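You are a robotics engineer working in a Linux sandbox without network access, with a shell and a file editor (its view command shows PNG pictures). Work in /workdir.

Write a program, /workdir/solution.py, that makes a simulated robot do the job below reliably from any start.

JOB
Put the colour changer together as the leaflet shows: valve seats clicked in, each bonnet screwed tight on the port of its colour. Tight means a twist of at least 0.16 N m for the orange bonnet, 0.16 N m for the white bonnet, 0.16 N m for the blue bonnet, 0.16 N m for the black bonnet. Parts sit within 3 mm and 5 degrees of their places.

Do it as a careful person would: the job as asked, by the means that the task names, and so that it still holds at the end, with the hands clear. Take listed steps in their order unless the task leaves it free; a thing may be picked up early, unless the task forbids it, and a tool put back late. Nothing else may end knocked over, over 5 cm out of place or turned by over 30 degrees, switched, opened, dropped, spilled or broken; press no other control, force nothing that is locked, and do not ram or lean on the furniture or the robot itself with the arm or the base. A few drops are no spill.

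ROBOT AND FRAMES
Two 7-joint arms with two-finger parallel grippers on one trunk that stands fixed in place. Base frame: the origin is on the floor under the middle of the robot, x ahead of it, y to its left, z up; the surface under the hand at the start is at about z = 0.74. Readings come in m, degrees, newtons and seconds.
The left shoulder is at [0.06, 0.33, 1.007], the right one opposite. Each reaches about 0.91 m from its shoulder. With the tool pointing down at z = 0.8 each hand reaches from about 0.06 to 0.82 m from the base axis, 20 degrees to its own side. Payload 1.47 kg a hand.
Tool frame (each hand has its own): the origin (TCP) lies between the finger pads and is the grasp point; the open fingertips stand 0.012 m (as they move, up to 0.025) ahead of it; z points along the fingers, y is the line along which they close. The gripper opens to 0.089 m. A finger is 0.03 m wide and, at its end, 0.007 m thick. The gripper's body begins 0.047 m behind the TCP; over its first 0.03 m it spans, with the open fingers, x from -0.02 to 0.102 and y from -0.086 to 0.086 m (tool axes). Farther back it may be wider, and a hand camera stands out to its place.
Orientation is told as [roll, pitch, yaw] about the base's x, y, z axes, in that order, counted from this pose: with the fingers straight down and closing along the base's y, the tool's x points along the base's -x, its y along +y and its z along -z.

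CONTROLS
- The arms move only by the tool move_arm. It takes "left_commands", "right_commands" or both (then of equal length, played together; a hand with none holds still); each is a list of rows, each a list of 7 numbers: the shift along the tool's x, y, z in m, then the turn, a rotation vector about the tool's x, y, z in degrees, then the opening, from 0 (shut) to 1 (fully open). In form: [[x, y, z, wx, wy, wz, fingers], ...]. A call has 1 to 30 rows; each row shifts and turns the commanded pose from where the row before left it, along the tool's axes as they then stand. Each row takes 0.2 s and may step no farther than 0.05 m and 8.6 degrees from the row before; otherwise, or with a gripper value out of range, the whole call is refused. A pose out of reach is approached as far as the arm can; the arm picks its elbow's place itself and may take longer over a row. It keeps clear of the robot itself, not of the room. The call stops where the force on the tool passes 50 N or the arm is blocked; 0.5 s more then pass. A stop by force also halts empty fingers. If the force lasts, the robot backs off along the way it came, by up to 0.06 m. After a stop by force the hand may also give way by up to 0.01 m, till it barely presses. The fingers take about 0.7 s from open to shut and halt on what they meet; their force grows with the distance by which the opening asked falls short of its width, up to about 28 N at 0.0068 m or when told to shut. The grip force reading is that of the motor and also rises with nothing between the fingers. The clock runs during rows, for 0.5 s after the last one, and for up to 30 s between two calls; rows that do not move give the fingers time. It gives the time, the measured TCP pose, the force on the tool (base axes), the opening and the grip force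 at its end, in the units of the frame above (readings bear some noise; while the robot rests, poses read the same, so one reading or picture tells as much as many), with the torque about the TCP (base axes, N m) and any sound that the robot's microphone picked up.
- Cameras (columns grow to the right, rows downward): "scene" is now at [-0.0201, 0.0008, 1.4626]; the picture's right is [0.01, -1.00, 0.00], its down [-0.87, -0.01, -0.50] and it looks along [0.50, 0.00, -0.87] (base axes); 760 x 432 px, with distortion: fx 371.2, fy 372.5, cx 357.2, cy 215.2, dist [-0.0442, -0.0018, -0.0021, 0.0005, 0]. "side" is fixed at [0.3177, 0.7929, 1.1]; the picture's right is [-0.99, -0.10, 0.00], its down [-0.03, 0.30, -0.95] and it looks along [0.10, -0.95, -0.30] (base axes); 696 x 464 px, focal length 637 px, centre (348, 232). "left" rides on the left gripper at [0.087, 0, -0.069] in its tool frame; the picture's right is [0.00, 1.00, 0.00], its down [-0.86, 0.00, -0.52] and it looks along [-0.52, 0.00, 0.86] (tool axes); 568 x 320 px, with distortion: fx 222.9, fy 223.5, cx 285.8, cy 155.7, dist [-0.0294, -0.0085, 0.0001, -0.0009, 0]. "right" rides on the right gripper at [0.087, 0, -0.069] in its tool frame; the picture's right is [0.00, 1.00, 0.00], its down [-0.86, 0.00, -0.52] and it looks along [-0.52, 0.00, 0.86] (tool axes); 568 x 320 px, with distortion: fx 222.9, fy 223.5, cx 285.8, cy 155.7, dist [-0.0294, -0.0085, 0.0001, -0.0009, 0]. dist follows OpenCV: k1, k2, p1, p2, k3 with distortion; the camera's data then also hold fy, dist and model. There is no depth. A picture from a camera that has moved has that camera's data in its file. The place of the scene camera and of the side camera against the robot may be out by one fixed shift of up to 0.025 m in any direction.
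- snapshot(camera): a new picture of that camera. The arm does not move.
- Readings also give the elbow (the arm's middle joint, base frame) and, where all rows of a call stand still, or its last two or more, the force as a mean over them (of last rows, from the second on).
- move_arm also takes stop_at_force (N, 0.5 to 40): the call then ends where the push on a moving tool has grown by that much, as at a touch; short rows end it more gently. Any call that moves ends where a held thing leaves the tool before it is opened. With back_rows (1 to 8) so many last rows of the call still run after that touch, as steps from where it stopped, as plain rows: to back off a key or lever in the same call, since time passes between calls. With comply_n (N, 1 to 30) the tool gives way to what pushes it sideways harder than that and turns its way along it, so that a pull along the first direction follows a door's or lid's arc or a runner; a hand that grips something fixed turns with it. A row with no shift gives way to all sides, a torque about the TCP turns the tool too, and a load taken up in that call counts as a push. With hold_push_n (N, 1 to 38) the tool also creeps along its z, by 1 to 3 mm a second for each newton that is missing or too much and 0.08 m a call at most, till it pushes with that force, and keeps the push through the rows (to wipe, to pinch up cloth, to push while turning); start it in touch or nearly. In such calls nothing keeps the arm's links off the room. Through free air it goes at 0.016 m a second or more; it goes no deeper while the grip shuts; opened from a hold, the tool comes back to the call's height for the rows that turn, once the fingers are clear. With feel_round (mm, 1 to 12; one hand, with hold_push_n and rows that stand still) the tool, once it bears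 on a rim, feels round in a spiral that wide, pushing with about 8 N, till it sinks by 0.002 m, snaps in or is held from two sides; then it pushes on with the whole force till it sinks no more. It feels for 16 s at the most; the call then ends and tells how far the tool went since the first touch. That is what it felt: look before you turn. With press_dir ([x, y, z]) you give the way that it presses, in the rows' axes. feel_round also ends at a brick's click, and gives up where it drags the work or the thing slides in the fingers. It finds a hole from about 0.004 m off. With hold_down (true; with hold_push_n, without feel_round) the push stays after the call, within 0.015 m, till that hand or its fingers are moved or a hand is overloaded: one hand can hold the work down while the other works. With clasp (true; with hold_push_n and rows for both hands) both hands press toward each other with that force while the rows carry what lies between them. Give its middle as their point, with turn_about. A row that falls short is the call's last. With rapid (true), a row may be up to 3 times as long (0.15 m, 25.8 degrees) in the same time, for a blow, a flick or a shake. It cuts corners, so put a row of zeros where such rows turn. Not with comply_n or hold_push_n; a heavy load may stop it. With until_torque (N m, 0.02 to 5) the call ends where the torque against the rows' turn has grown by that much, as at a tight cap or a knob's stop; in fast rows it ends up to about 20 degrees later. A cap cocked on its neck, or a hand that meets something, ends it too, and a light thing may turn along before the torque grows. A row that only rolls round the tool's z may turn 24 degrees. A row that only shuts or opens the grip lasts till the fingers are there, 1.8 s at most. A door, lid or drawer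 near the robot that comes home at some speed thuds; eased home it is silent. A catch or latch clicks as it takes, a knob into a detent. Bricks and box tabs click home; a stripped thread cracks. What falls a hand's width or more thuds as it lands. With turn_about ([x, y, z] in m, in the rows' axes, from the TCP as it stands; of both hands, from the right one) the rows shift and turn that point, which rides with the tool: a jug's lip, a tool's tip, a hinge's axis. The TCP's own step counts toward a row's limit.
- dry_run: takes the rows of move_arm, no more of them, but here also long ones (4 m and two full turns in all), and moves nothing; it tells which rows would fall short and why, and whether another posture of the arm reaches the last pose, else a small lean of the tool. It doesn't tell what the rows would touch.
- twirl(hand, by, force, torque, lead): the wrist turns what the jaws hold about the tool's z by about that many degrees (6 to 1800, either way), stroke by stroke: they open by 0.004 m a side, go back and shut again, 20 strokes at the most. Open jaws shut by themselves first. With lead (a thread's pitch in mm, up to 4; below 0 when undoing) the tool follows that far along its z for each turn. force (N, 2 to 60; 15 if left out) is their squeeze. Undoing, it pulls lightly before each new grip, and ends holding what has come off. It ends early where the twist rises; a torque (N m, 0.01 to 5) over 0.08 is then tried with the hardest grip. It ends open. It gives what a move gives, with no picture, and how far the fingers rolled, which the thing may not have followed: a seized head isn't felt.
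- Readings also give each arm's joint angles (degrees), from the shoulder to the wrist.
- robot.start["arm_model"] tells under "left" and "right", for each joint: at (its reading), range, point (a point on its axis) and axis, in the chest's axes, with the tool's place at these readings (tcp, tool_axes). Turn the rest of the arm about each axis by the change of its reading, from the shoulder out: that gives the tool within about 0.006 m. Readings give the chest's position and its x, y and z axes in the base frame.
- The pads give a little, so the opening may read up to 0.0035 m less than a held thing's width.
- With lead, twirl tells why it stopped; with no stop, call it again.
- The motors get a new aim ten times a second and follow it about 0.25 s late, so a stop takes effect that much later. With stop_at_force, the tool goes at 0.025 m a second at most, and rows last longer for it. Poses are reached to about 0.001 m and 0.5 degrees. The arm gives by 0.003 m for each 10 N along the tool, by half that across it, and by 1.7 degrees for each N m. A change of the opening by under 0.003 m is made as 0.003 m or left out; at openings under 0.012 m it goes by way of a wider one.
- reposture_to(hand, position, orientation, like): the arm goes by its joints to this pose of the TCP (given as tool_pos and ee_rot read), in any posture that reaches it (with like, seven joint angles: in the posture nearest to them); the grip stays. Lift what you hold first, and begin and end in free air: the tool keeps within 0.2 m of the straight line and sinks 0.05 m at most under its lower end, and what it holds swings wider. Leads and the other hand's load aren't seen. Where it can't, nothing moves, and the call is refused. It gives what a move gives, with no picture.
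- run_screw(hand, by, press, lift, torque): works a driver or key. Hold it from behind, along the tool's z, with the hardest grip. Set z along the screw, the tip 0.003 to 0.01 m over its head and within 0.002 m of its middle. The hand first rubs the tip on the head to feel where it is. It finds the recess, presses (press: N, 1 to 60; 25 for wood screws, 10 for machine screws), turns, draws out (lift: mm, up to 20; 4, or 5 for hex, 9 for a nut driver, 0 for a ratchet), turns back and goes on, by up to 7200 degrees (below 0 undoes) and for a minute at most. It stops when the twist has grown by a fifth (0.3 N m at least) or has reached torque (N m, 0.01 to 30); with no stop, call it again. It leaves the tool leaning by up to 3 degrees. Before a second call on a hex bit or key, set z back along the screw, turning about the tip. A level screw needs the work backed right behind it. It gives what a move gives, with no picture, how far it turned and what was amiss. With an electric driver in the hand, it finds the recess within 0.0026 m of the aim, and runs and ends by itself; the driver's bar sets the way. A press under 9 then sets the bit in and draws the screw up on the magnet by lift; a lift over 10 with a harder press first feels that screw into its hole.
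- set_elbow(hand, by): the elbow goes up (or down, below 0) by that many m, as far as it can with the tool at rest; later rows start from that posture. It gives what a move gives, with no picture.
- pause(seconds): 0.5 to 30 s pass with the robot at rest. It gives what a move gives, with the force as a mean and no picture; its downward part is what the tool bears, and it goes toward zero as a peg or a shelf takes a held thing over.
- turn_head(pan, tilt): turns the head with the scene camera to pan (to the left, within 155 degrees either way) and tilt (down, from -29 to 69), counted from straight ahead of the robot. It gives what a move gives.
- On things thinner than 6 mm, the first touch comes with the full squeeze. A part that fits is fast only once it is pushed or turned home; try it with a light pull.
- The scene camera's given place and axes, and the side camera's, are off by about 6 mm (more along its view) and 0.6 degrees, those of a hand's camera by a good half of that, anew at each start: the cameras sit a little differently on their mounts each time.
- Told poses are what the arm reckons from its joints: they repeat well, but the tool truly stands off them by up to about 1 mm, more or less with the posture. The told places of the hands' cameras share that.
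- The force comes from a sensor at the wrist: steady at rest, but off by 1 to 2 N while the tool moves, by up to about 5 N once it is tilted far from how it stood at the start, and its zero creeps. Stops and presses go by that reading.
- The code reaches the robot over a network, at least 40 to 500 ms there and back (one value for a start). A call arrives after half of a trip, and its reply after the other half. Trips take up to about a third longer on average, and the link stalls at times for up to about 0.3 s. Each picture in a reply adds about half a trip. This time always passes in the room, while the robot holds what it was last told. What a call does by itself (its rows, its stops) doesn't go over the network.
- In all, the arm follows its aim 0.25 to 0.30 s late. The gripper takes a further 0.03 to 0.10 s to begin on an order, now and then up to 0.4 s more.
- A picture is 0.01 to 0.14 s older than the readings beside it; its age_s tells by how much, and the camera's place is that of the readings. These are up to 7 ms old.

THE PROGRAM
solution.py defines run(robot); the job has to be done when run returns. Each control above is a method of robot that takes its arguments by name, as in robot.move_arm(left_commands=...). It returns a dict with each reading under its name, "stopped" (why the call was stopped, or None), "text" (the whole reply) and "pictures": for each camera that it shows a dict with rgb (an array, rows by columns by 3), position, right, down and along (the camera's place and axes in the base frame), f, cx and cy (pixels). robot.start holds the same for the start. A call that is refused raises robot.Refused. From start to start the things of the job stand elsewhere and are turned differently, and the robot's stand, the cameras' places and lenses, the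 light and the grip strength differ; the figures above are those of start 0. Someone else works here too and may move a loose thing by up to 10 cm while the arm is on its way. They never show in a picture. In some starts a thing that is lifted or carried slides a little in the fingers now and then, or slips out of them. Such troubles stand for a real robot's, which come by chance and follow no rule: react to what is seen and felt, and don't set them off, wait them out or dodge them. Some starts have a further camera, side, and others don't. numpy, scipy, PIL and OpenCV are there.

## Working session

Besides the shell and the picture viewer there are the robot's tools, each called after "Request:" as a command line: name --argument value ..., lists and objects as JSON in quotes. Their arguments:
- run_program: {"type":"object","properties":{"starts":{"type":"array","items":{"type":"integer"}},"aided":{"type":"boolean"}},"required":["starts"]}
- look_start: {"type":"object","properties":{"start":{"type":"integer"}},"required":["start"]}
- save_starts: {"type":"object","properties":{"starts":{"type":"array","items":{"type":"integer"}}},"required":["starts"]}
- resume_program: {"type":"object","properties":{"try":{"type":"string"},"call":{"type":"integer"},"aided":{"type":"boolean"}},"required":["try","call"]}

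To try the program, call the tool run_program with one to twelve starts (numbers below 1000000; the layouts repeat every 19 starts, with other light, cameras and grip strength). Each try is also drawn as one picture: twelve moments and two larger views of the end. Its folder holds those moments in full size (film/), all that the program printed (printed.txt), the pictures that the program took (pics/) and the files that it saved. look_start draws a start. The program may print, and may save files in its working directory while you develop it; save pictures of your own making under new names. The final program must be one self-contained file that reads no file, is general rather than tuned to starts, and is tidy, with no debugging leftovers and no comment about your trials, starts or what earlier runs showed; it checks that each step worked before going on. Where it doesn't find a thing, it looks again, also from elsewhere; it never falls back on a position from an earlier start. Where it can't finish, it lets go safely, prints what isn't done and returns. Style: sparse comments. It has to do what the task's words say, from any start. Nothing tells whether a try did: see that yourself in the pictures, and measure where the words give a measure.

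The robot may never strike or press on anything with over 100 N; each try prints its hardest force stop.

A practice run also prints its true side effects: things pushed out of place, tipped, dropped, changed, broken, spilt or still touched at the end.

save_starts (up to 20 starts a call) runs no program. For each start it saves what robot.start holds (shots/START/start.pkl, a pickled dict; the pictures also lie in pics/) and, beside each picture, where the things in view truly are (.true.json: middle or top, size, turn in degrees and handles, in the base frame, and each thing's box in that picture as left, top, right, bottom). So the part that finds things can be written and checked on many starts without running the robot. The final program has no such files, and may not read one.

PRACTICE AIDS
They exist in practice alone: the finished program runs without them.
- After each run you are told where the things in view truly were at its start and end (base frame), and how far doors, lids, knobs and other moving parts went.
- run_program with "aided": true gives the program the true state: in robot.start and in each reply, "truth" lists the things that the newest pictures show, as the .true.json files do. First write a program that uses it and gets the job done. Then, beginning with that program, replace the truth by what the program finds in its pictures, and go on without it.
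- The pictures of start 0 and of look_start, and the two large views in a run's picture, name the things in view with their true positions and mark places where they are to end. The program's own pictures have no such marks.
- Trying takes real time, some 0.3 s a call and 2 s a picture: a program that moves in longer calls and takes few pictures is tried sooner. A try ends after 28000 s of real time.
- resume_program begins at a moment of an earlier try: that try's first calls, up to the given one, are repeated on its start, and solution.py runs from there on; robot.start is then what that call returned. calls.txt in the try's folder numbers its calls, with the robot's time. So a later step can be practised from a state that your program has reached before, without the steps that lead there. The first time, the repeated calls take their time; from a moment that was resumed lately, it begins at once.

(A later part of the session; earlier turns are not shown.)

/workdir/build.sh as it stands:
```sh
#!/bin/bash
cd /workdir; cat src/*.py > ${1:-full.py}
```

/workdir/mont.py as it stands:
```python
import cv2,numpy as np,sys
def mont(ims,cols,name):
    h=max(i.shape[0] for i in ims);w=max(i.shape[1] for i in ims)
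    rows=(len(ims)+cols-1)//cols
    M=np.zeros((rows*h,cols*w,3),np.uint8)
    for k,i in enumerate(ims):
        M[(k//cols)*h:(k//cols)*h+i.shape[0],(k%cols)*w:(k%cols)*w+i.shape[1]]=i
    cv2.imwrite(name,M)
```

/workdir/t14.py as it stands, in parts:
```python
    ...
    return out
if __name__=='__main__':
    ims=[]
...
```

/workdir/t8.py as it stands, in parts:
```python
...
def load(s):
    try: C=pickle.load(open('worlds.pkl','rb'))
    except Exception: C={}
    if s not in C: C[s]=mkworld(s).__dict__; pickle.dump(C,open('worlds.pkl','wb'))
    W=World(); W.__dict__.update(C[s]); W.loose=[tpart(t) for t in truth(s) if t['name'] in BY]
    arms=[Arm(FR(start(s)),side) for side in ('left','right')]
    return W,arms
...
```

Request:
run_program --starts '[100,101,102,103,104,105,106,107,108,109]'

```text
start 100: the program ran to its end; ended at 1765 s after 901 calls; force stops 0; side effects: none; picture: runs/031_start100/film.png
truly, at the start (base frame, m): piston needle middle [0.506, -0.111, 0.772], turned 86.0 degrees; valve spring middle [0.458, -0.107, 0.76], turned 86.0 degrees; piston needle middle [0.502, -0.161, 0.772], turned 86.0 degrees; valve spring middle [0.454, -0.157, 0.76], turned 86.0 degrees; piston needle middle [0.498, -0.211, 0.772], turned 86.0 degrees; valve spring middle [0.45, -0.207, 0.76], turned 86.0 degrees; paint strainer middle [0.378, 0.312, 0.766], turned -41.0 degrees; valve seat middle [0.333, -0.08, 0.752], turned 91.0 degrees; valve seat middle [0.345, 0.03, 0.752], turned -103.0 degrees; valve seat middle [0.367, -0.155, 0.752], turned -62.0 degrees; orange bonnet middle [0.518, 0.258, 0.757], turned 42.0 degrees; white bonnet middle [0.379, 0.119, 0.757], turned 59.0 degrees; blue bonnet middle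 [0.5, -0.049, 0.758], turned -123.0 degrees; black bonnet middle [0.438, -0.009, 0.757], turned 49.0 degrees; red sample middle [0.637, -0.35, 0.755], turned -87.0 degrees; yellow sample middle [0.707, -0.35, 0.755], turned -92.0 degrees
truly, at the end (base frame, m): piston needle middle [0.588, 0.103, 0.81], turned 100.0 degrees; valve spring middle [0.589, 0.103, 0.832], turned 115.0 degrees; piston needle middle [0.588, 0.041, 0.81], turned 101.0 degrees; valve spring middle [0.589, 0.041, 0.832], turned 103.0 degrees; piston needle middle [0.589, -0.021, 0.81], turned 101.0 degrees; valve spring middle [0.59, -0.021, 0.832], turned 101.0 degrees; paint strainer middle [0.588, -0.083, 0.814], turned -71.0 degrees; valve seat middle [0.588, 0.041, 0.8], turned 113.0 degrees; valve seat middle [0.588, 0.103, 0.8], turned -70.0 degrees; valve seat middle [0.588, -0.021, 0.8], turned -30.0 degrees; orange bonnet middle [0.588, 0.103, 0.818], turned 53.0 degrees; white bonnet middle [0.588, 0.041, 0.818], turned 65.0 degrees; blue bonnet middle [0.588, -0.021, 0.818], turned -161.0 degrees; black bonnet middle [0.588, -0.083, 0.818], turned 49.0 degrees; primed cover middle [0.633, 0.56, 0.755], turned -88.0 degrees; sample box right front ear middle [0.623, -0.506, 0.741], turned to -0.0 degrees (shut 90.0, open 0.0)
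truly, parts that move: sample box right front ear turns from 90 (shut) to 0 (open) degrees: -0 at the start, -0 to -0 on the way, -0 at the end
The colour changer is put together.

start 101: the program ran to its end; ended at 1648 s after 919 calls; force stops 0; side effects: none; picture: runs/031_start101/film.png
truly, at the start (base frame, m): piston needle middle [0.366, -0.057, 0.772], turned 80.0 degrees; valve spring middle [0.318, -0.049, 0.76], turned 80.0 degrees; piston needle middle [0.357, -0.106, 0.772], turned 80.0 degrees; valve spring middle [0.31, -0.098, 0.76], turned 80.0 degrees; piston needle middle [0.348, -0.155, 0.772], turned 80.0 degrees; valve spring middle [0.301, -0.147, 0.76], turned 80.0 degrees; paint strainer middle [0.297, 0.137, 0.766], turned 26.0 degrees; valve seat middle [0.222, -0.043, 0.752], turned -99.0 degrees; valve seat middle [0.424, -0.034, 0.752], turned -49.0 degrees; valve seat middle [0.232, -0.131, 0.752], turned 167.0 degrees; orange bonnet middle [0.43, -0.189, 0.757], turned 97.0 degrees; white bonnet middle [0.346, 0.041, 0.757], turned 136.0 degrees; blue bonnet middle [0.491, 0.213, 0.757], turned -57.0 degrees; black bonnet middle [0.413, 0.046, 0.757], turned -93.0 degrees; leaflet middle [0.693, 0.067, 0.873], turned -101.0 degrees; needle stand middle [0.333, -0.102, 0.757], turned -100.0 degrees
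truly, at the end (base frame, m): piston needle middle [0.488, 0.103, 0.81], turned 111.0 degrees; valve spring middle [0.489, 0.102, 0.832], turned 111.0 degrees; piston needle middle [0.487, 0.041, 0.81], turned 96.0 degrees; valve spring middle [0.488, 0.04, 0.832], turned 110.0 degrees; piston needle middle [0.488, -0.021, 0.81], turned 95.0 degrees; valve spring middle [0.488, -0.021, 0.832], turned 111.0 degrees; paint strainer middle [0.488, -0.083, 0.814], turned 26.0 degrees; valve seat middle [0.488, 0.041, 0.8], turned -66.0 degrees; valve seat middle [0.488, 0.103, 0.8], turned -34.0 degrees; valve seat middle [0.488, -0.021, 0.8], turned -163.0 degrees; orange bonnet middle [0.488, 0.103, 0.818], turned 174.0 degrees; white bonnet middle [0.488, 0.041, 0.818], turned 83.0 degrees; blue bonnet middle [0.488, -0.021, 0.818], turned -36.0 degrees; black bonnet middle [0.488, -0.083, 0.818], turned -85.0 degrees; primed cover middle [0.533, 0.56, 0.755], turned -88.0 degrees; primed cover middle [0.533, 0.45, 0.755], turned -93.0 degrees
truly, parts that move: sample box right front ear turns from 90 (shut) to 0 (open) degrees: -0 at the start, -0 to -0 on the way, -0 at the end
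Setback with the orange bonnet for the orange port: the right hand did not get there: out of reach
Setback with the white bonnet for the white port: the fingers shut to 0 mm instead of on the white bonnet
The colour changer is put together.

start 102: the program ran to its end; ended at 1314 s after 793 calls; force stops 0; side effects: none; picture: runs/031_start102/film.png
truly, at the start (base frame, m): piston needle middle [0.529, 0.008, 0.772], turned 95.0 degrees; valve spring middle [0.481, 0.004, 0.76], turned 95.0 degrees; piston needle middle [0.534, -0.042, 0.772], turned 95.0 degrees; valve spring middle [0.486, -0.046, 0.76], turned 95.0 degrees; piston needle middle [0.538, -0.091, 0.772], turned 95.0 degrees; valve spring middle [0.49, -0.096, 0.76], turned 95.0 degrees; paint strainer middle [0.497, 0.067, 0.766], turned 151.0 degrees; valve seat middle [0.382, 0.08, 0.752], turned -8.0 degrees; valve seat middle [0.567, 0.15, 0.752], turned -40.0 degrees; valve seat middle [0.426, -0.042, 0.752], turned -3.0 degrees; orange bonnet middle [0.458, 0.37, 0.757], turned 0.0 degrees; white bonnet middle [0.604, 0.296, 0.757], turned 25.0 degrees; blue bonnet middle [0.497, 0.256, 0.757], turned -132.0 degrees; black bonnet middle [0.457, 0.156, 0.757], turned -133.0 degrees; needle stand middle [0.51, -0.044, 0.757], turned -85.0 degrees; red sample middle [0.687, -0.3, 0.755], turned -87.0 degrees
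truly, at the end (base frame, m): piston needle middle [0.638, 0.154, 0.81], turned 110.0 degrees; valve spring middle [0.638, 0.153, 0.832], turned 111.0 degrees; piston needle middle [0.639, 0.091, 0.81], turned 111.0 degrees; valve spring middle [0.639, 0.091, 0.832], turned 111.0 degrees; piston needle middle [0.638, 0.03, 0.81], turned 111.0 degrees; valve spring middle [0.639, 0.03, 0.832], turned 110.0 degrees; paint strainer middle [0.638, -0.033, 0.814], turned 151.0 degrees; valve seat middle [0.638, 0.029, 0.8], turned 8.0 degrees; valve seat middle [0.638, 0.153, 0.8], turned -39.0 degrees; valve seat middle [0.638, 0.091, 0.8], turned 24.0 degrees; orange bonnet middle [0.638, 0.153, 0.818], turned -34.0 degrees; white bonnet middle [0.638, 0.091, 0.818], turned 59.0 degrees; blue bonnet middle [0.638, 0.029, 0.818], turned -123.0 degrees; black bonnet middle [0.638, -0.033, 0.818], turned -122.0 degrees; primed cover middle [0.683, 0.5, 0.755], turned -93.0 degrees
The colour changer is put together.

start 103: the program ran to its end; ended at 1439 s after 835 calls; force stops 0; side effects: none; picture: runs/031_start103/film.png
truly, at the start (base frame, m): piston needle middle [0.424, -0.134, 0.772], turned 79.0 degrees; valve spring middle [0.377, -0.125, 0.76], turned 79.0 degrees; piston needle middle [0.415, -0.183, 0.772], turned 79.0 degrees; valve spring middle [0.368, -0.174, 0.76], turned 79.0 degrees; piston needle middle [0.406, -0.232, 0.772], turned 79.0 degrees; valve spring middle [0.358, -0.223, 0.76], turned 79.0 degrees; paint strainer middle [0.286, -0.267, 0.766], turned 59.0 degrees; valve seat middle [0.294, 0.089, 0.752], turned -121.0 degrees; valve seat middle [0.363, 0.057, 0.752], turned -69.0 degrees; valve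 seat middle [0.483, 0.269, 0.752], turned 12.0 degrees; orange bonnet middle [0.404, -0.021, 0.757], turned -28.0 degrees; white bonnet middle [0.384, 0.162, 0.757], turned -21.0 degrees; blue bonnet middle [0.547, 0.183, 0.757], turned -27.0 degrees; black bonnet middle [0.302, 0.185, 0.757], turned -133.0 degrees; needle stand middle [0.391, -0.178, 0.757], turned -101.0 degrees; red sample middle [0.587, -0.4, 0.755], turned -87.0 degrees
truly, at the end (base frame, m): piston needle middle [0.538, 0.053, 0.81], turned 94.0 degrees; valve spring middle [0.539, 0.054, 0.832], turned 110.0 degrees; piston needle middle [0.539, -0.009, 0.81], turned 95.0 degrees; valve spring middle [0.54, -0.008, 0.832], turned 107.0 degrees; piston needle middle [0.539, -0.071, 0.81], turned 97.0 degrees; valve spring middle [0.54, -0.07, 0.832], turned 93.0 degrees; paint strainer middle [0.538, -0.133, 0.814], turned 89.0 degrees; valve seat middle [0.538, -0.009, 0.8], turned -150.0 degrees; valve seat middle [0.538, 0.053, 0.8], turned -82.0 degrees; valve seat middle [0.538, -0.071, 0.8], turned -16.0 degrees; orange bonnet middle [0.538, 0.053, 0.818], turned 87.0 degrees; white bonnet middle [0.538, -0.009, 0.818], turned -82.0 degrees; blue bonnet middle [0.538, -0.071, 0.818], turned -125.0 degrees; black bonnet middle [0.538, -0.133, 0.818], turned -95.0 degrees; primed cover middle [0.583, 0.51, 0.755], turned -88.0 degrees; sample box right front ear middle [0.573, -0.556, 0.741], turned to -0.0 degrees (shut 90.0, open 0.0)
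truly, parts that move: sample box right front ear turns from 90 (shut) to 0 (open) degrees: -0 at the start, -0 to -0 on the way, -0 at the end
The colour changer is put together.

start 104: the program ran to its end; ended at 1474 s after 848 calls; force stops 0; side effects: none; picture: runs/031_start104/film.png
truly, at the start (base frame, m): piston needle middle [0.397, -0.057, 0.772], turned 99.0 degrees; valve spring middle [0.35, -0.064, 0.76], turned 99.0 degrees; piston needle middle [0.405, -0.106, 0.772], turned 99.0 degrees; valve spring middle [0.357, -0.113, 0.76], turned 99.0 degrees; piston needle middle [0.413, -0.155, 0.772], turned 99.0 degrees; valve spring middle [0.365, -0.163, 0.76], turned 99.0 degrees; paint strainer middle [0.291, 0.081, 0.766], turned -44.0 degrees; valve seat middle [0.481, 0.203, 0.752], turned 134.0 degrees; valve seat middle [0.381, 0.018, 0.752], turned 84.0 degrees; valve seat middle [0.379, 0.201, 0.752], turned 17.0 degrees; orange bonnet middle [0.497, 0.268, 0.757], turned -98.0 degrees; white bonnet middle [0.414, 0.086, 0.757], turned 87.0 degrees; blue bonnet middle [0.354, 0.085, 0.757], turned -69.0 degrees; black bonnet middle [0.312, 0.317, 0.757], turned 0.0 degrees; needle stand middle [0.381, -0.11, 0.757], turned -81.0 degrees; leaflet middle [0.711, 0.121, 0.873], turned -87.0 degrees
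truly, at the end (base frame, m): piston needle middle [0.539, 0.153, 0.81], turned 126.0 degrees; valve spring middle [0.539, 0.152, 0.832], turned 129.0 degrees; piston needle middle [0.538, 0.091, 0.81], turned 129.0 degrees; valve spring middle [0.538, 0.091, 0.832], turned 129.0 degrees; piston needle middle [0.538, 0.03, 0.81], turned 114.0 degrees; valve spring middle [0.539, 0.029, 0.832], turned 128.0 degrees; paint strainer middle [0.538, -0.033, 0.814], turned -28.0 degrees; valve seat middle [0.538, 0.153, 0.8], turned 134.0 degrees; valve seat middle [0.538, 0.091, 0.8], turned 99.0 degrees; valve seat middle [0.538, 0.029, 0.8], turned 2.0 degrees; orange bonnet middle [0.538, 0.153, 0.818], turned -143.0 degrees; white bonnet middle [0.538, 0.091, 0.818], turned 93.0 degrees; blue bonnet middle [0.538, 0.029, 0.818], turned -23.0 degrees; black bonnet middle [0.538, -0.033, 0.818], turned 144.0 degrees; primed cover middle [0.583, 0.5, 0.755], turned -93.0 degrees; primed cover middle [0.583, 0.61, 0.755], turned -88.0 degrees
truly, parts that move: sample box right side turns from 90 (shut) to 0 (open) degrees: 0 at the start, 0 to 0 on the way, 0 at the end
Setback with the black bonnet for the black port: the black bonnet slipped out of the right hand
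The colour changer is put together.

start 105: the program ran to its end; ended at 1328 s after 821 calls; force stops 0; side effects: none; picture: runs/031_start105/film.png
truly, at the start (base frame, m): piston needle middle [0.495, 0.02, 0.772], turned 92.0 degrees; valve spring middle [0.447, 0.018, 0.76], turned 92.0 degrees; piston needle middle [0.498, -0.03, 0.772], turned 92.0 degrees; valve spring middle [0.45, -0.032, 0.76], turned 92.0 degrees; piston needle middle [0.5, -0.08, 0.772], turned 92.0 degrees; valve spring middle [0.452, -0.082, 0.76], turned 92.0 degrees; paint strainer middle [0.522, 0.348, 0.766], turned 165.0 degrees; valve seat middle [0.468, 0.097, 0.752], turned 37.0 degrees; valve seat middle [0.562, 0.215, 0.752], turned 87.0 degrees; valve seat middle [0.393, 0.144, 0.752], turned 88.0 degrees; orange bonnet middle [0.537, 0.121, 0.757], turned -86.0 degrees; white bonnet middle [0.585, 0.34, 0.757], turned 131.0 degrees; blue bonnet middle [0.438, 0.279, 0.757], turned 81.0 degrees; black bonnet middle [0.465, 0.171, 0.757], turned -123.0 degrees; needle stand middle [0.474, -0.031, 0.757], turned -88.0 degrees; red sample middle [0.687, -0.25, 0.755], turned -87.0 degrees
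truly, at the end (base frame, m): piston needle middle [0.638, 0.203, 0.81], turned 123.0 degrees; valve spring middle [0.638, 0.203, 0.832], turned 123.0 degrees; piston needle middle [0.638, 0.141, 0.81], turned 107.0 degrees; valve spring middle [0.637, 0.14, 0.832], turned 123.0 degrees; piston needle middle [0.638, 0.079, 0.81], turned 107.0 degrees; valve spring middle [0.639, 0.079, 0.832], turned 123.0 degrees; paint strainer middle [0.638, 0.017, 0.814], turned 135.0 degrees; valve seat middle [0.638, 0.141, 0.8], turned 52.0 degrees; valve seat middle [0.638, 0.203, 0.8], turned 88.0 degrees; valve seat middle [0.638, 0.079, 0.8], turned 89.0 degrees; orange bonnet middle [0.638, 0.203, 0.818], turned -80.0 degrees; white bonnet middle [0.638, 0.141, 0.818], turned 70.0 degrees; blue bonnet middle [0.638, 0.079, 0.818], turned 86.0 degrees; black bonnet middle [0.638, 0.017, 0.818], turned -123.0 degrees; primed cover middle [0.683, 0.55, 0.755], turned -93.0 degrees
Setback with the valve seat for the orange port: the fingers shut to 0 mm instead of on the valve seat
The colour changer is put together.

start 106: the program ran to its end; ended at 1422 s after 872 calls; force stops 0; side effects: none; picture: runs/031_start106/film.png
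truly, at the start (base frame, m): piston needle middle [0.325, -0.069, 0.772], turned 91.0 degrees; valve spring middle [0.277, -0.07, 0.76], turned 91.0 degrees; piston needle middle [0.326, -0.119, 0.772], turned 91.0 degrees; valve spring middle [0.278, -0.12, 0.76], turned 91.0 degrees; piston needle middle [0.327, -0.169, 0.772], turned 91.0 degrees; valve spring middle [0.279, -0.17, 0.76], turned 91.0 degrees; paint strainer middle [0.338, 0.055, 0.766], turned -139.0 degrees; valve seat middle [0.378, -0.01, 0.752], turned -69.0 degrees; valve seat middle [0.357, 0.215, 0.752], turned -120.0 degrees; valve seat middle [0.361, 0.311, 0.752], turned 63.0 degrees; orange bonnet middle [0.526, -0.202, 0.757], turned -118.0 degrees; white bonnet middle [0.264, 0.083, 0.757], turned -92.0 degrees; blue bonnet middle [0.447, 0.277, 0.757], turned -105.0 degrees; black bonnet middle [0.392, -0.082, 0.757], turned 177.0 degrees; primed cover middle [0.533, 0.45, 0.755], turned -93.0 degrees; primed cover middle [0.608, 0.45, 0.755], turned -86.0 degrees
truly, at the end (base frame, m): piston needle middle [0.488, 0.104, 0.81], turned 91.0 degrees; valve spring middle [0.487, 0.104, 0.832], turned 90.0 degrees; piston needle middle [0.488, 0.042, 0.81], turned 90.0 degrees; valve spring middle [0.489, 0.043, 0.832], turned 90.0 degrees; piston needle middle [0.488, -0.021, 0.81], turned 91.0 degrees; valve spring middle [0.489, -0.022, 0.832], turned 121.0 degrees; paint strainer middle [0.488, -0.083, 0.814], turned -139.0 degrees; valve seat middle [0.488, 0.103, 0.8], turned -69.0 degrees; valve seat middle [0.488, 0.041, 0.8], turned -128.0 degrees; valve seat middle [0.488, -0.021, 0.8], turned 34.0 degrees; orange bonnet middle [0.488, 0.103, 0.818], turned 119.0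 degrees; white bonnet middle [0.488, 0.041, 0.818], turned -65.0 degrees; blue bonnet middle [0.488, -0.021, 0.818], turned -141.0 degrees; black bonnet middle [0.488, -0.083, 0.818], turned -4.0 degrees; primed cover middle [0.533, 0.56, 0.755], turned -88.0 degrees; sample box right front ear middle [0.523, -0.506, 0.741], turned to -0.0 degrees (shut 90.0, open 0.0)
truly, parts that move: sample box right front ear turns from 90 (shut) to 0 (open) degrees: -0 at the start, -0 to -0 on the way, -0 at the end
Setback with the black bonnet for the black port: the black bonnet slipped out of the left hand
The colour changer is put together.

start 107: the program ran to its end; ended at 3887 s after 2513 calls; force stops 0; side effects: none; picture: runs/031_start107/film.png
truly, at the start (base frame, m): piston needle middle [0.447, -0.09, 0.772], turned 90.0 degrees; valve spring middle [0.399, -0.09, 0.76], turned 90.0 degrees; piston needle middle [0.447, -0.14, 0.772], turned 90.0 degrees; valve spring middle [0.399, -0.14, 0.76], turned 90.0 degrees; piston needle middle [0.447, -0.19, 0.772], turned 90.0 degrees; valve spring middle [0.399, -0.19, 0.76], turned 90.0 degrees; paint strainer middle [0.355, -0.158, 0.766], turned 86.0 degrees; valve seat middle [0.404, -0.021, 0.752], turned 171.0 degrees; valve seat middle [0.545, 0.286, 0.752], turned 172.0 degrees; valve seat middle [0.343, -0.108, 0.752], turned 84.0 degrees; orange bonnet middle [0.624, 0.217, 0.757], turned -15.0 degrees; white bonnet middle [0.503, 0.169, 0.757], turned 22.0 degrees; blue bonnet middle [0.451, 0.315, 0.757], turned 67.0 degrees; black bonnet middle [0.542, -0.172, 0.757], turned 127.0 degrees; needle stand middle [0.423, -0.14, 0.757], turned -90.0 degrees; red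 sample middle [0.637, -0.35, 0.755], turned -87.0 degrees
truly, at the end (base frame, m): piston needle middle [0.588, 0.104, 0.81], turned 120.0 degrees; valve spring middle [0.588, 0.104, 0.832], turned 120.0 degrees; piston needle middle [0.589, 0.041, 0.81], turned 103.0 degrees; valve spring middle [0.589, -0.02, 0.832], turned 112.0 degrees; piston needle middle [0.588, -0.02, 0.81], turned 105.0 degrees; valve spring middle [0.59, 0.041, 0.832], turned 105.0 degrees; paint strainer middle [0.588, -0.083, 0.814], turned 86.0 degrees; valve seat middle [0.588, 0.041, 0.8], turned -173.0 degrees; valve seat middle [0.588, 0.103, 0.8], turned 157.0 degrees; valve seat middle [0.588, -0.021, 0.8], turned 113.0 degrees; orange bonnet middle [0.588, 0.103, 0.818], turned -18.0 degrees; white bonnet middle [0.588, 0.041, 0.818], turned 69.0 degrees; blue bonnet middle [0.588, -0.021, 0.818], turned 59.0 degrees; black bonnet middle [0.588, -0.083, 0.818], turned 143.0 degrees; primed cover middle [0.633, 0.56, 0.755], turned -88.0 degrees; sample box right front ear middle [0.623, -0.506, 0.741], turned to -0.0 degrees (shut 90.0, open 0.0)
truly, parts that move: sample box right front ear turns from 90 (shut) to 0 (open) degrees: -0 at the start, -0 to -0 on the way, -0 at the end
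Setback with the valve seat for the orange port: the fingers shut to 0 mm instead of on the valve seat
Setback with the valve spring for the white port: the valve spring slipped out of the left hand
Setback with the valve spring for the white port: the fingers shut to 0 mm instead of on the valve spring
Setback with the valve spring for the white port: the fingers shut to 0 mm instead of on the valve spring
Setback with the valve spring for the white port: the fingers shut to 0 mm instead of on the valve spring
Setback with the valve spring for the blue port: the fingers shut to 0 mm instead of on the valve spring
Setback with the valve spring for the blue port: the fingers shut to 0 mm instead of on the valve spring
Setback with the valve spring for the blue port: the fingers shut to 0 mm instead of on the valve spring
Setback with the valve spring for the blue port: the fingers shut to 0 mm instead of on the valve spring
Setback with the blue bonnet for the blue port: the left hand did not get there: out of reach
The colour changer is put together.

start 108: the program ran to its end; ended at 1421 s after 798 calls; force stops 0; side effects: none; picture: runs/031_start108/film.png
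truly, at the start (base frame, m): piston needle middle [0.397, -0.18, 0.772], turned 86.0 degrees; valve spring middle [0.349, -0.176, 0.76], turned 86.0 degrees; piston needle middle [0.394, -0.23, 0.772], turned 86.0 degrees; valve spring middle [0.346, -0.226, 0.76], turned 86.0 degrees; piston needle middle [0.39, -0.28, 0.772], turned 86.0 degrees; valve spring middle [0.342, -0.276, 0.76], turned 86.0 degrees; paint strainer middle [0.455, -0.139, 0.766], turned 76.0 degrees; valve seat middle [0.439, -0.043, 0.752], turned -131.0 degrees; valve seat middle [0.324, -0.093, 0.752], turned -77.0 degrees; valve seat middle [0.283, -0.14, 0.752], turned -69.0 degrees; orange bonnet middle [0.334, -0.015, 0.757], turned -33.0 degrees; white bonnet middle [0.322, 0.084, 0.757], turned 93.0 degrees; blue bonnet middle [0.586, -0.305, 0.757], turned 174.0 degrees; black bonnet middle [0.507, 0.16, 0.757], turned 123.0 degrees; leaflet middle [0.77, -0.081, 0.873], turned -101.0 degrees; needle stand middle [0.37, -0.228, 0.757], turned -94.0 degrees
truly, at the end (base frame, m): piston needle middle [0.538, 0.003, 0.81], turned 97.0 degrees; valve spring middle [0.539, 0.002, 0.832], turned 87.0 degrees; piston needle middle [0.539, -0.059, 0.81], turned 101.0 degrees; valve spring middle [0.539, -0.058, 0.832], turned 101.0 degrees; piston needle middle [0.538, -0.121, 0.81], turned 101.0 degrees; valve spring middle [0.539, -0.121, 0.832], turned 101.0 degrees; paint strainer middle [0.538, -0.183, 0.814], turned 60.0 degrees; valve seat middle [0.538, 0.003, 0.8], turned -131.0 degrees; valve seat middle [0.538, -0.059, 0.8], turned -92.0 degrees; valve seat middle [0.538, -0.121, 0.8], turned -83.0 degrees; orange bonnet middle [0.538, 0.003, 0.818], turned -48.0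 degrees; white bonnet middle [0.538, -0.059, 0.818], turned 70.0 degrees; blue bonnet middle [0.538, -0.121, 0.818], turned 117.0 degrees; black bonnet middle [0.538, -0.183, 0.818], turned 133.0 degrees; primed cover middle [0.583, 0.46, 0.755], turned -88.0 degrees; red sample middle [0.587, -0.45, 0.755], turned -87.0 degrees
Setback with the piston needle for the orange port: the piston needle slipped out of the right hand
The colour changer is put together.

start 109: the program ran to its end; ended at 1380 s after 858 calls; force stops 0; side effects: none; picture: runs/031_start109/film.png
truly, at the start (base frame, m): piston needle middle [0.371, -0.063, 0.772], turned 77.0 degrees; valve spring middle [0.324, -0.053, 0.76], turned 77.0 degrees; piston needle middle [0.36, -0.112, 0.772], turned 77.0 degrees; valve spring middle [0.313, -0.102, 0.76], turned 77.0 degrees; piston needle middle [0.349, -0.161, 0.772], turned 77.0 degrees; valve spring middle [0.302, -0.151, 0.76], turned 77.0 degrees; paint strainer middle [0.352, 0.119, 0.766], turned -115.0 degrees; valve seat middle [0.393, -0.226, 0.752], turned 76.0 degrees; valve seat middle [0.263, 0.16, 0.752], turned -126.0 degrees; valve seat middle [0.282, 0.273, 0.752], turned 30.0 degrees; orange bonnet middle [0.229, -0.156, 0.757], turned 1.0 degrees; white bonnet middle [0.303, 0.04, 0.757], turned -35.0 degrees; blue bonnet middle [0.407, 0.047, 0.757], turned -11.0 degrees; black bonnet middle [0.353, 0.18, 0.757], turned 171.0 degrees; needle stand middle [0.336, -0.107, 0.757], turned -103.0 degrees; primed cover middle [0.533, 0.45, 0.755], turned -93.0 degrees
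truly, at the end (base frame, m): piston needle middle [0.489, 0.103, 0.81], turned 77.0 degrees; valve spring middle [0.488, 0.104, 0.832], turned 78.0 degrees; piston needle middle [0.488, 0.042, 0.81], turned 78.0 degrees; valve spring middle [0.488, 0.041, 0.832], turned 78.0 degrees; piston needle middle [0.488, -0.02, 0.81], turned 78.0 degrees; valve spring middle [0.488, -0.02, 0.832], turned 78.0 degrees; paint strainer middle [0.488, -0.083, 0.814], turned -146.0 degrees; valve seat middle [0.488, 0.041, 0.8], turned 106.0 degrees; valve seat middle [0.488, 0.103, 0.8], turned -141.0 degrees; valve seat middle [0.488, -0.021, 0.8], turned 1.0 degrees; orange bonnet middle [0.488, 0.103, 0.818], turned -119.0 degrees; white bonnet middle [0.488, 0.041, 0.818], turned -49.0 degrees; blue bonnet middle [0.488, -0.021, 0.818], turned 126.0 degrees; black bonnet middle [0.488, -0.083, 0.818], turned -108.0 degrees; primed cover middle [0.533, 0.56, 0.755], turned -88.0 degrees; primed cover middle [0.533, 0.45, 0.755], turned -93.0 degrees
truly, parts that move: sample box right front ear turns from 90 (shut) to 0 (open) degrees: -0 at the start, -0 to -0 on the way, -0 at the end
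The colour changer is put together.
```

```bash
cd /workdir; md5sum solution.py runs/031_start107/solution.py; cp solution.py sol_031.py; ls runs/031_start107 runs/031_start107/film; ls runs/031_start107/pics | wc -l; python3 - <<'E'
from PIL import Image
import glob
print(Image.open('/workdir/runs/031_start107/film.png').size, Image.open(sorted(glob.glob('/workdir/runs/031_start107/film/*'))[-1]).size)
E
```

```text
5cd5488dbde75337c3d7f816e4094df7  solution.py
5cd5488dbde75337c3d7f816e4094df7  runs/031_start107/solution.py
runs/031_start107:
calls.txt
film
film.png
pics
printed.txt
solution.py

runs/031_start107/film:
00_0s.png
01_97s.png
02_249s.png
03_468s.png
04_795s.png
05_1112s.png
06_1583s.png
07_2005s.png
08_2379s.png
09_2777s.png
10_3253s.png
11_3887s.png
1032
(1280, 1000) (640, 400)
```

View /workdir/runs/031_start107/film.png

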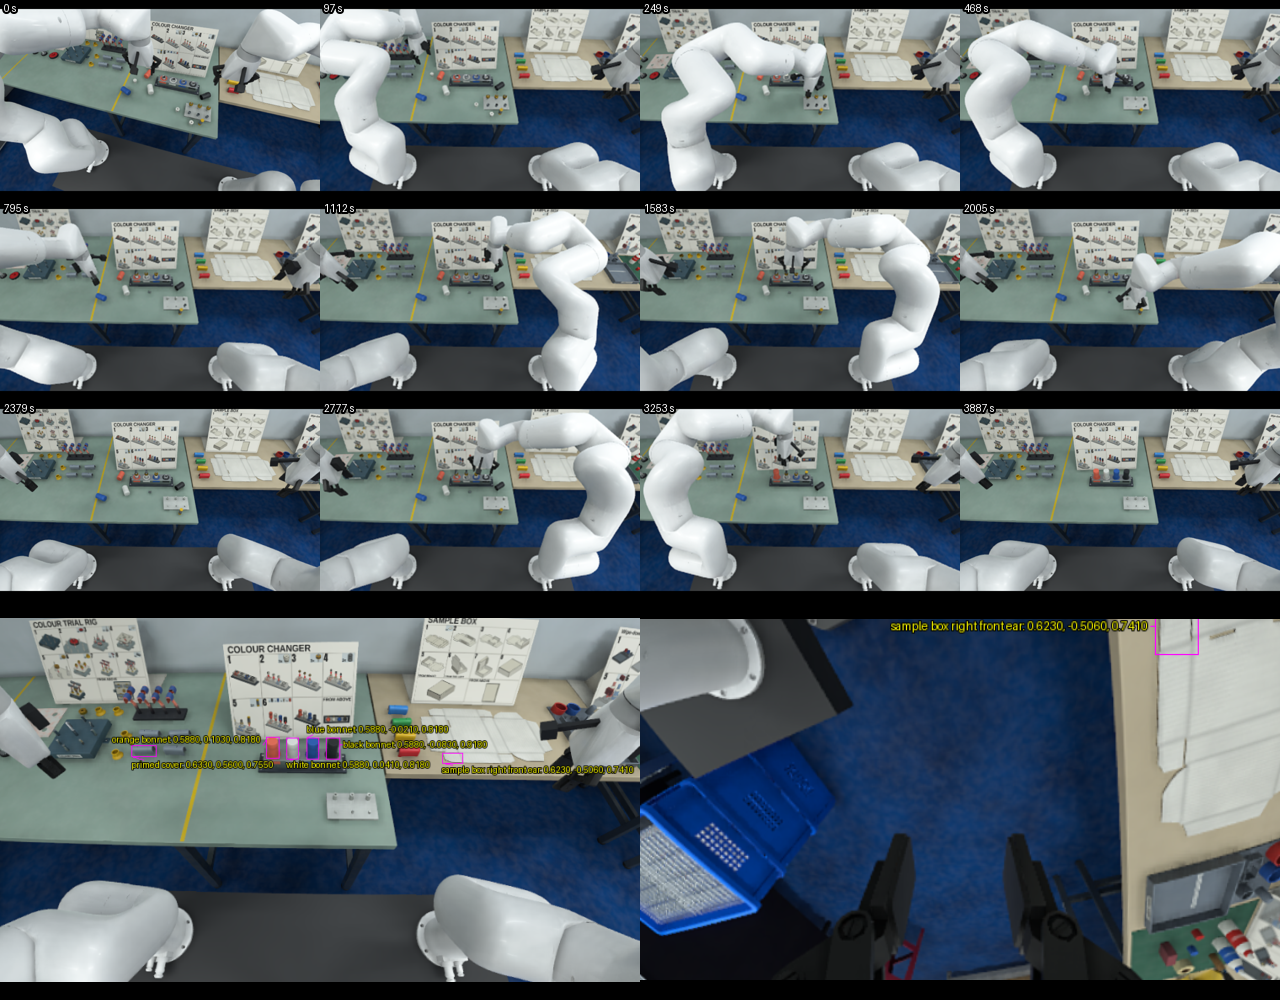

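```bash
cd /workdir; python3 - <<'E'
import cv2,glob,numpy as np
F=sorted(glob.glob('/workdir/runs/031_start107/film/*'))
ims=[cv2.resize(cv2.imread(F[i])[110:250,200:420],None,fx=2.5,fy=2.5,interpolation=cv2.INTER_CUBIC) for i in (3,4,6,8)]
cv2.imwrite('v/a.png',np.vstack([np.hstack(ims[:2]),np.hstack(ims[2:])]))
E
ls runs/031_start107/pics | sed -n 1,8p; grep -n snapshot runs/031_start107/calls.txt | awk '$2>440 && $2<800 {printf "%s@%s ",$1,$2}' | cut -c1-1500
```

```text
000_left.json
000_left.png
000_right.json
000_right.png
000_scene.json
000_scene.png
000_side.json
000_side.png
302:302@443.9 305:305@448.0 308:308@453.2 312:312@458.2 315:315@462.1 329:329@479.3 332:332@483.7 335:335@487.7 338:338@491.6 342:342@498.8 345:345@503.0 348:348@507.0 360:360@526.0 363:363@529.8 366:366@533.7 369:369@537.6 372:372@541.3 379:379@554.6 382:382@556.7 385:385@560.2 388:388@564.5 391:391@568.0 395:395@572.9 407:407@588.8 411:411@593.8 415:415@598.9 418:418@602.8 421:421@606.5 424:424@610.7 427:427@614.6 430:430@617.8 433:433@621.6 436:436@625.5 441:441@633.6 446:446@647.6 449:449@651.0 452:452@654.5 455:455@658.7 459:459@663.8 463:463@673.3 470:470@685.4 473:473@690.0 477:477@695.4 481:481@702.2 484:484@706.3 487:487@709.8 493:493@720.2 496:496@724.0 500:500@729.0 504:504@734.1 508:508@742.6 511:511@746.1 514:514@751.0 517:517@755.1 523:523@766.5 526:526@770.3 529:529@774.4 532:532@778.1 535:535@782.9 542:542@797.0 
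```

View /workdir/v/a.png

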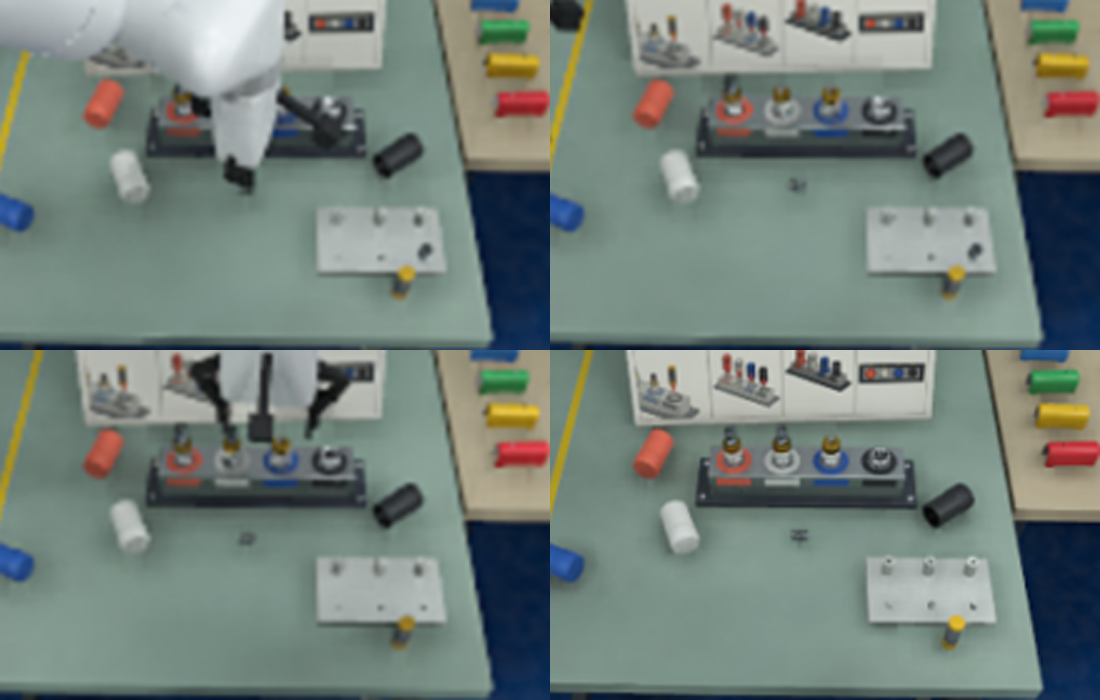

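```bash
cd /workdir; ls runs/031_start107/pics | grep png | sed -n 38,70p | tr '\n' ' '; cat runs/031_start107/pics/$(ls runs/031_start107/pics | grep json | sed -n 45p); sed -n 285,303p runs/031_start107/calls.txt | tr '\n' ';'
```

```text
1075_right.png 1078_right.png 1082_right.png 1086_right.png 1090_right.png 1094_right.png 1099_right.png 1102_right.png 1105_right.png 1110_scene.png 1114_right.png 1117_right.png 1120_right.png 1123_right.png 1127_right.png 1130_right.png 1133_right.png 1136_right.png 1141_right.png 1144_right.png 1147_right.png 1150_right.png 1153_right.png 1156_right.png 1160_right.png 1165_right.png 1169_right.png 1172_right.png 1175_right.png 1178_right.png 1181_right.png 1184_right.png 1187_right.png {"position": [0.6637, -0.1579, 0.9526], "right": [-0.6258, -0.7801, 0.0008], "down": [-0.6666, 0.5353, 0.5187], "along": [-0.4051, 0.324, -0.8549], "f": 222.9, "cx": 285.8, "cy": 155.7, "fy": 223.5, "dist": [-0.0294, -0.0085, 0.0001, -0.0009, 0], "model": "radial", "age_s": 0.047}285 416.9 s move_arm;286 417.9 s move_arm;287 420.8 s move_arm;288 422.0 s move_arm;289 424.4 s move_arm;290 424.6 s dry_run;291 426.8 s move_arm;292 428.0 s move_arm;293 429.0 s set_elbow;294 429.2 s dry_run;295 436.2 s move_arm;296 436.5 s snapshot;297 437.2 s dry_run;298 439.8 s move_arm;299 440.0 s snapshot;300 440.4 s dry_run;301 443.7 s move_arm;302 443.9 s snapshot;303 444.2 s dry_run;
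```

```bash
cd /workdir; cat > t27.py <<'E'
from dev import *
import sys,re
def rpic(run,n):
    f=glob.glob(f'/workdir/runs/{run}/pics/{n:03d}_*.png')[0]; p=json.load(open(f[:-3]+'json')); p['rgb']=cv2.imread(f)[...,::-1].copy(); return p
if __name__=='__main__':
    ims=[]
    for n in map(int,sys.argv[2:]):
        im=cv2.resize(rpic(sys.argv[1],n)['rgb'][...,::-1].copy(),(568,320)); cv2.putText(im,str(n),(2,14),0,.5,(0,0,255)); ims.append(im)
    mont(ims,3,'v/a.png')
E
python3 t27.py 031_start107 296 299 302 305 308 312 315 329 332
```

```text
Traceback (most recent call last):
  File "/workdir/t27.py", line 8, in <module>
    im=cv2.resize(rpic(sys.argv[1],n)['rgb'][...,::-1].copy(),(568,320)); cv2.putText(im,str(n),(2,14),0,.5,(0,0,255)); ims.append(im)
                  ~~~~^^^^^^^^^^^^^^^
  File "/workdir/t27.py", line 4, in rpic
    f=glob.glob(f'/workdir/runs/{run}/pics/{n:03d}_*.png')[0]; p=json.load(open(f[:-3]+'json')); p['rgb']=cv2.imread(f)[...,::-1].copy(); return p
      ~~~~~~~~~~~~~~~~~~~~~~~~~~~~~~~~~~~~~~~~~~~~~~~~~~~~^^^
IndexError: list index out of range
```

View /workdir/v/a.png

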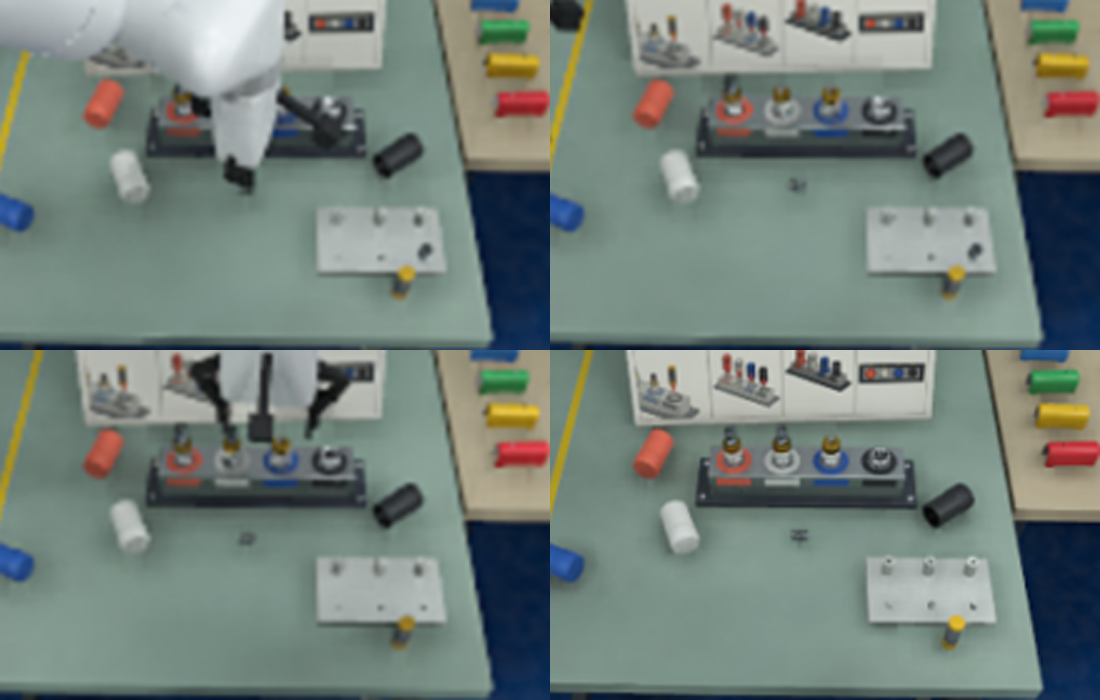

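```bash
cd /workdir; ls runs/031_start107/pics | grep png | sort -n | awk -F_ '$1>250 && $1<380' | tr '\n' ' '; python3 t27.py 031_start107 $(ls runs/031_start107/pics | grep png | sort -n | awk -F_ '$1>=290 && $1<340 {print $1+0}' | head -9)
```

```text
262_left.png 271_left.png 291_left.png 303_left.png 323_left.png 337_left.png 340_left.png 344_left.png 347_left.png 350_left.png 354_left.png 357_left.png 372_left.png 375_left.png 378_left.png 
```

View /workdir/v/a.png

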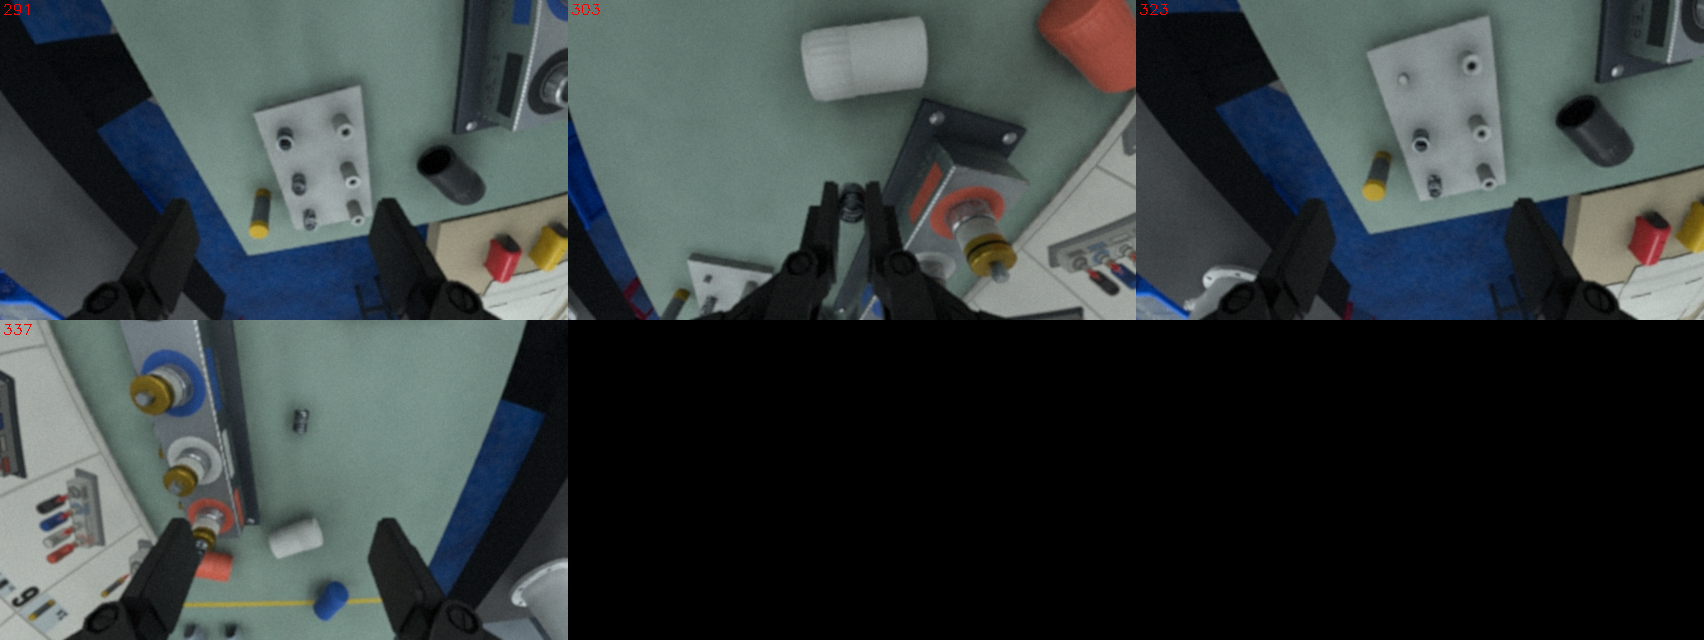

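```bash
cd /workdir; python3 t27.py 031_start107 340 344 347 350 354 357 372 375 378; awk '$1>=280 && $1<=345' runs/031_start107/calls.txt | awk '{printf "%s:%s:%s ",$1,$2,substr($4,1,4)}'
```

```text
280:410.9:set_ 281:411.1:dry_ 282:414.3:move 283:414.5:snap 284:415.2:dry_ 285:416.9:move 286:417.9:move 287:420.8:move 288:422.0:move 289:424.4:move 290:424.6:dry_ 291:426.8:move 292:428.0:move 293:429.0:set_ 294:429.2:dry_ 295:436.2:move 296:436.5:snap 297:437.2:dry_ 298:439.8:move 299:440.0:snap 300:440.4:dry_ 301:443.7:move 302:443.9:snap 303:444.2:dry_ 304:447.8:move 305:448.0:snap 306:450.6:dry_ 307:453.0:move 308:453.2:snap 309:454.4:set_ 310:454.6:dry_ 311:457.9:move 312:458.2:snap 313:458.6:dry_ 314:461.9:move 315:462.1:snap 316:463.5:dry_ 317:465.6:move 318:466.6:move 319:467.5:move 320:468.5:move 321:470.8:move 322:471.8:move 323:472.7:move 324:474.1:move 325:475.8:move 326:477.1:move 327:477.3:dry_ 328:479.1:move 329:479.3:snap 330:480.1:dry_ 331:483.4:move 332:483.7:snap 333:484.1:dry_ 334:487.4:move 335:487.7:snap 336:488.0:dry_ 337:491.4:move 338:491.6:snap 339:495.1:set_ 340:495.3:dry_ 341:498.6:move 342:498.8:snap 343:499.2:dry_ 344:502.8:move 345:503.0:snap 
```

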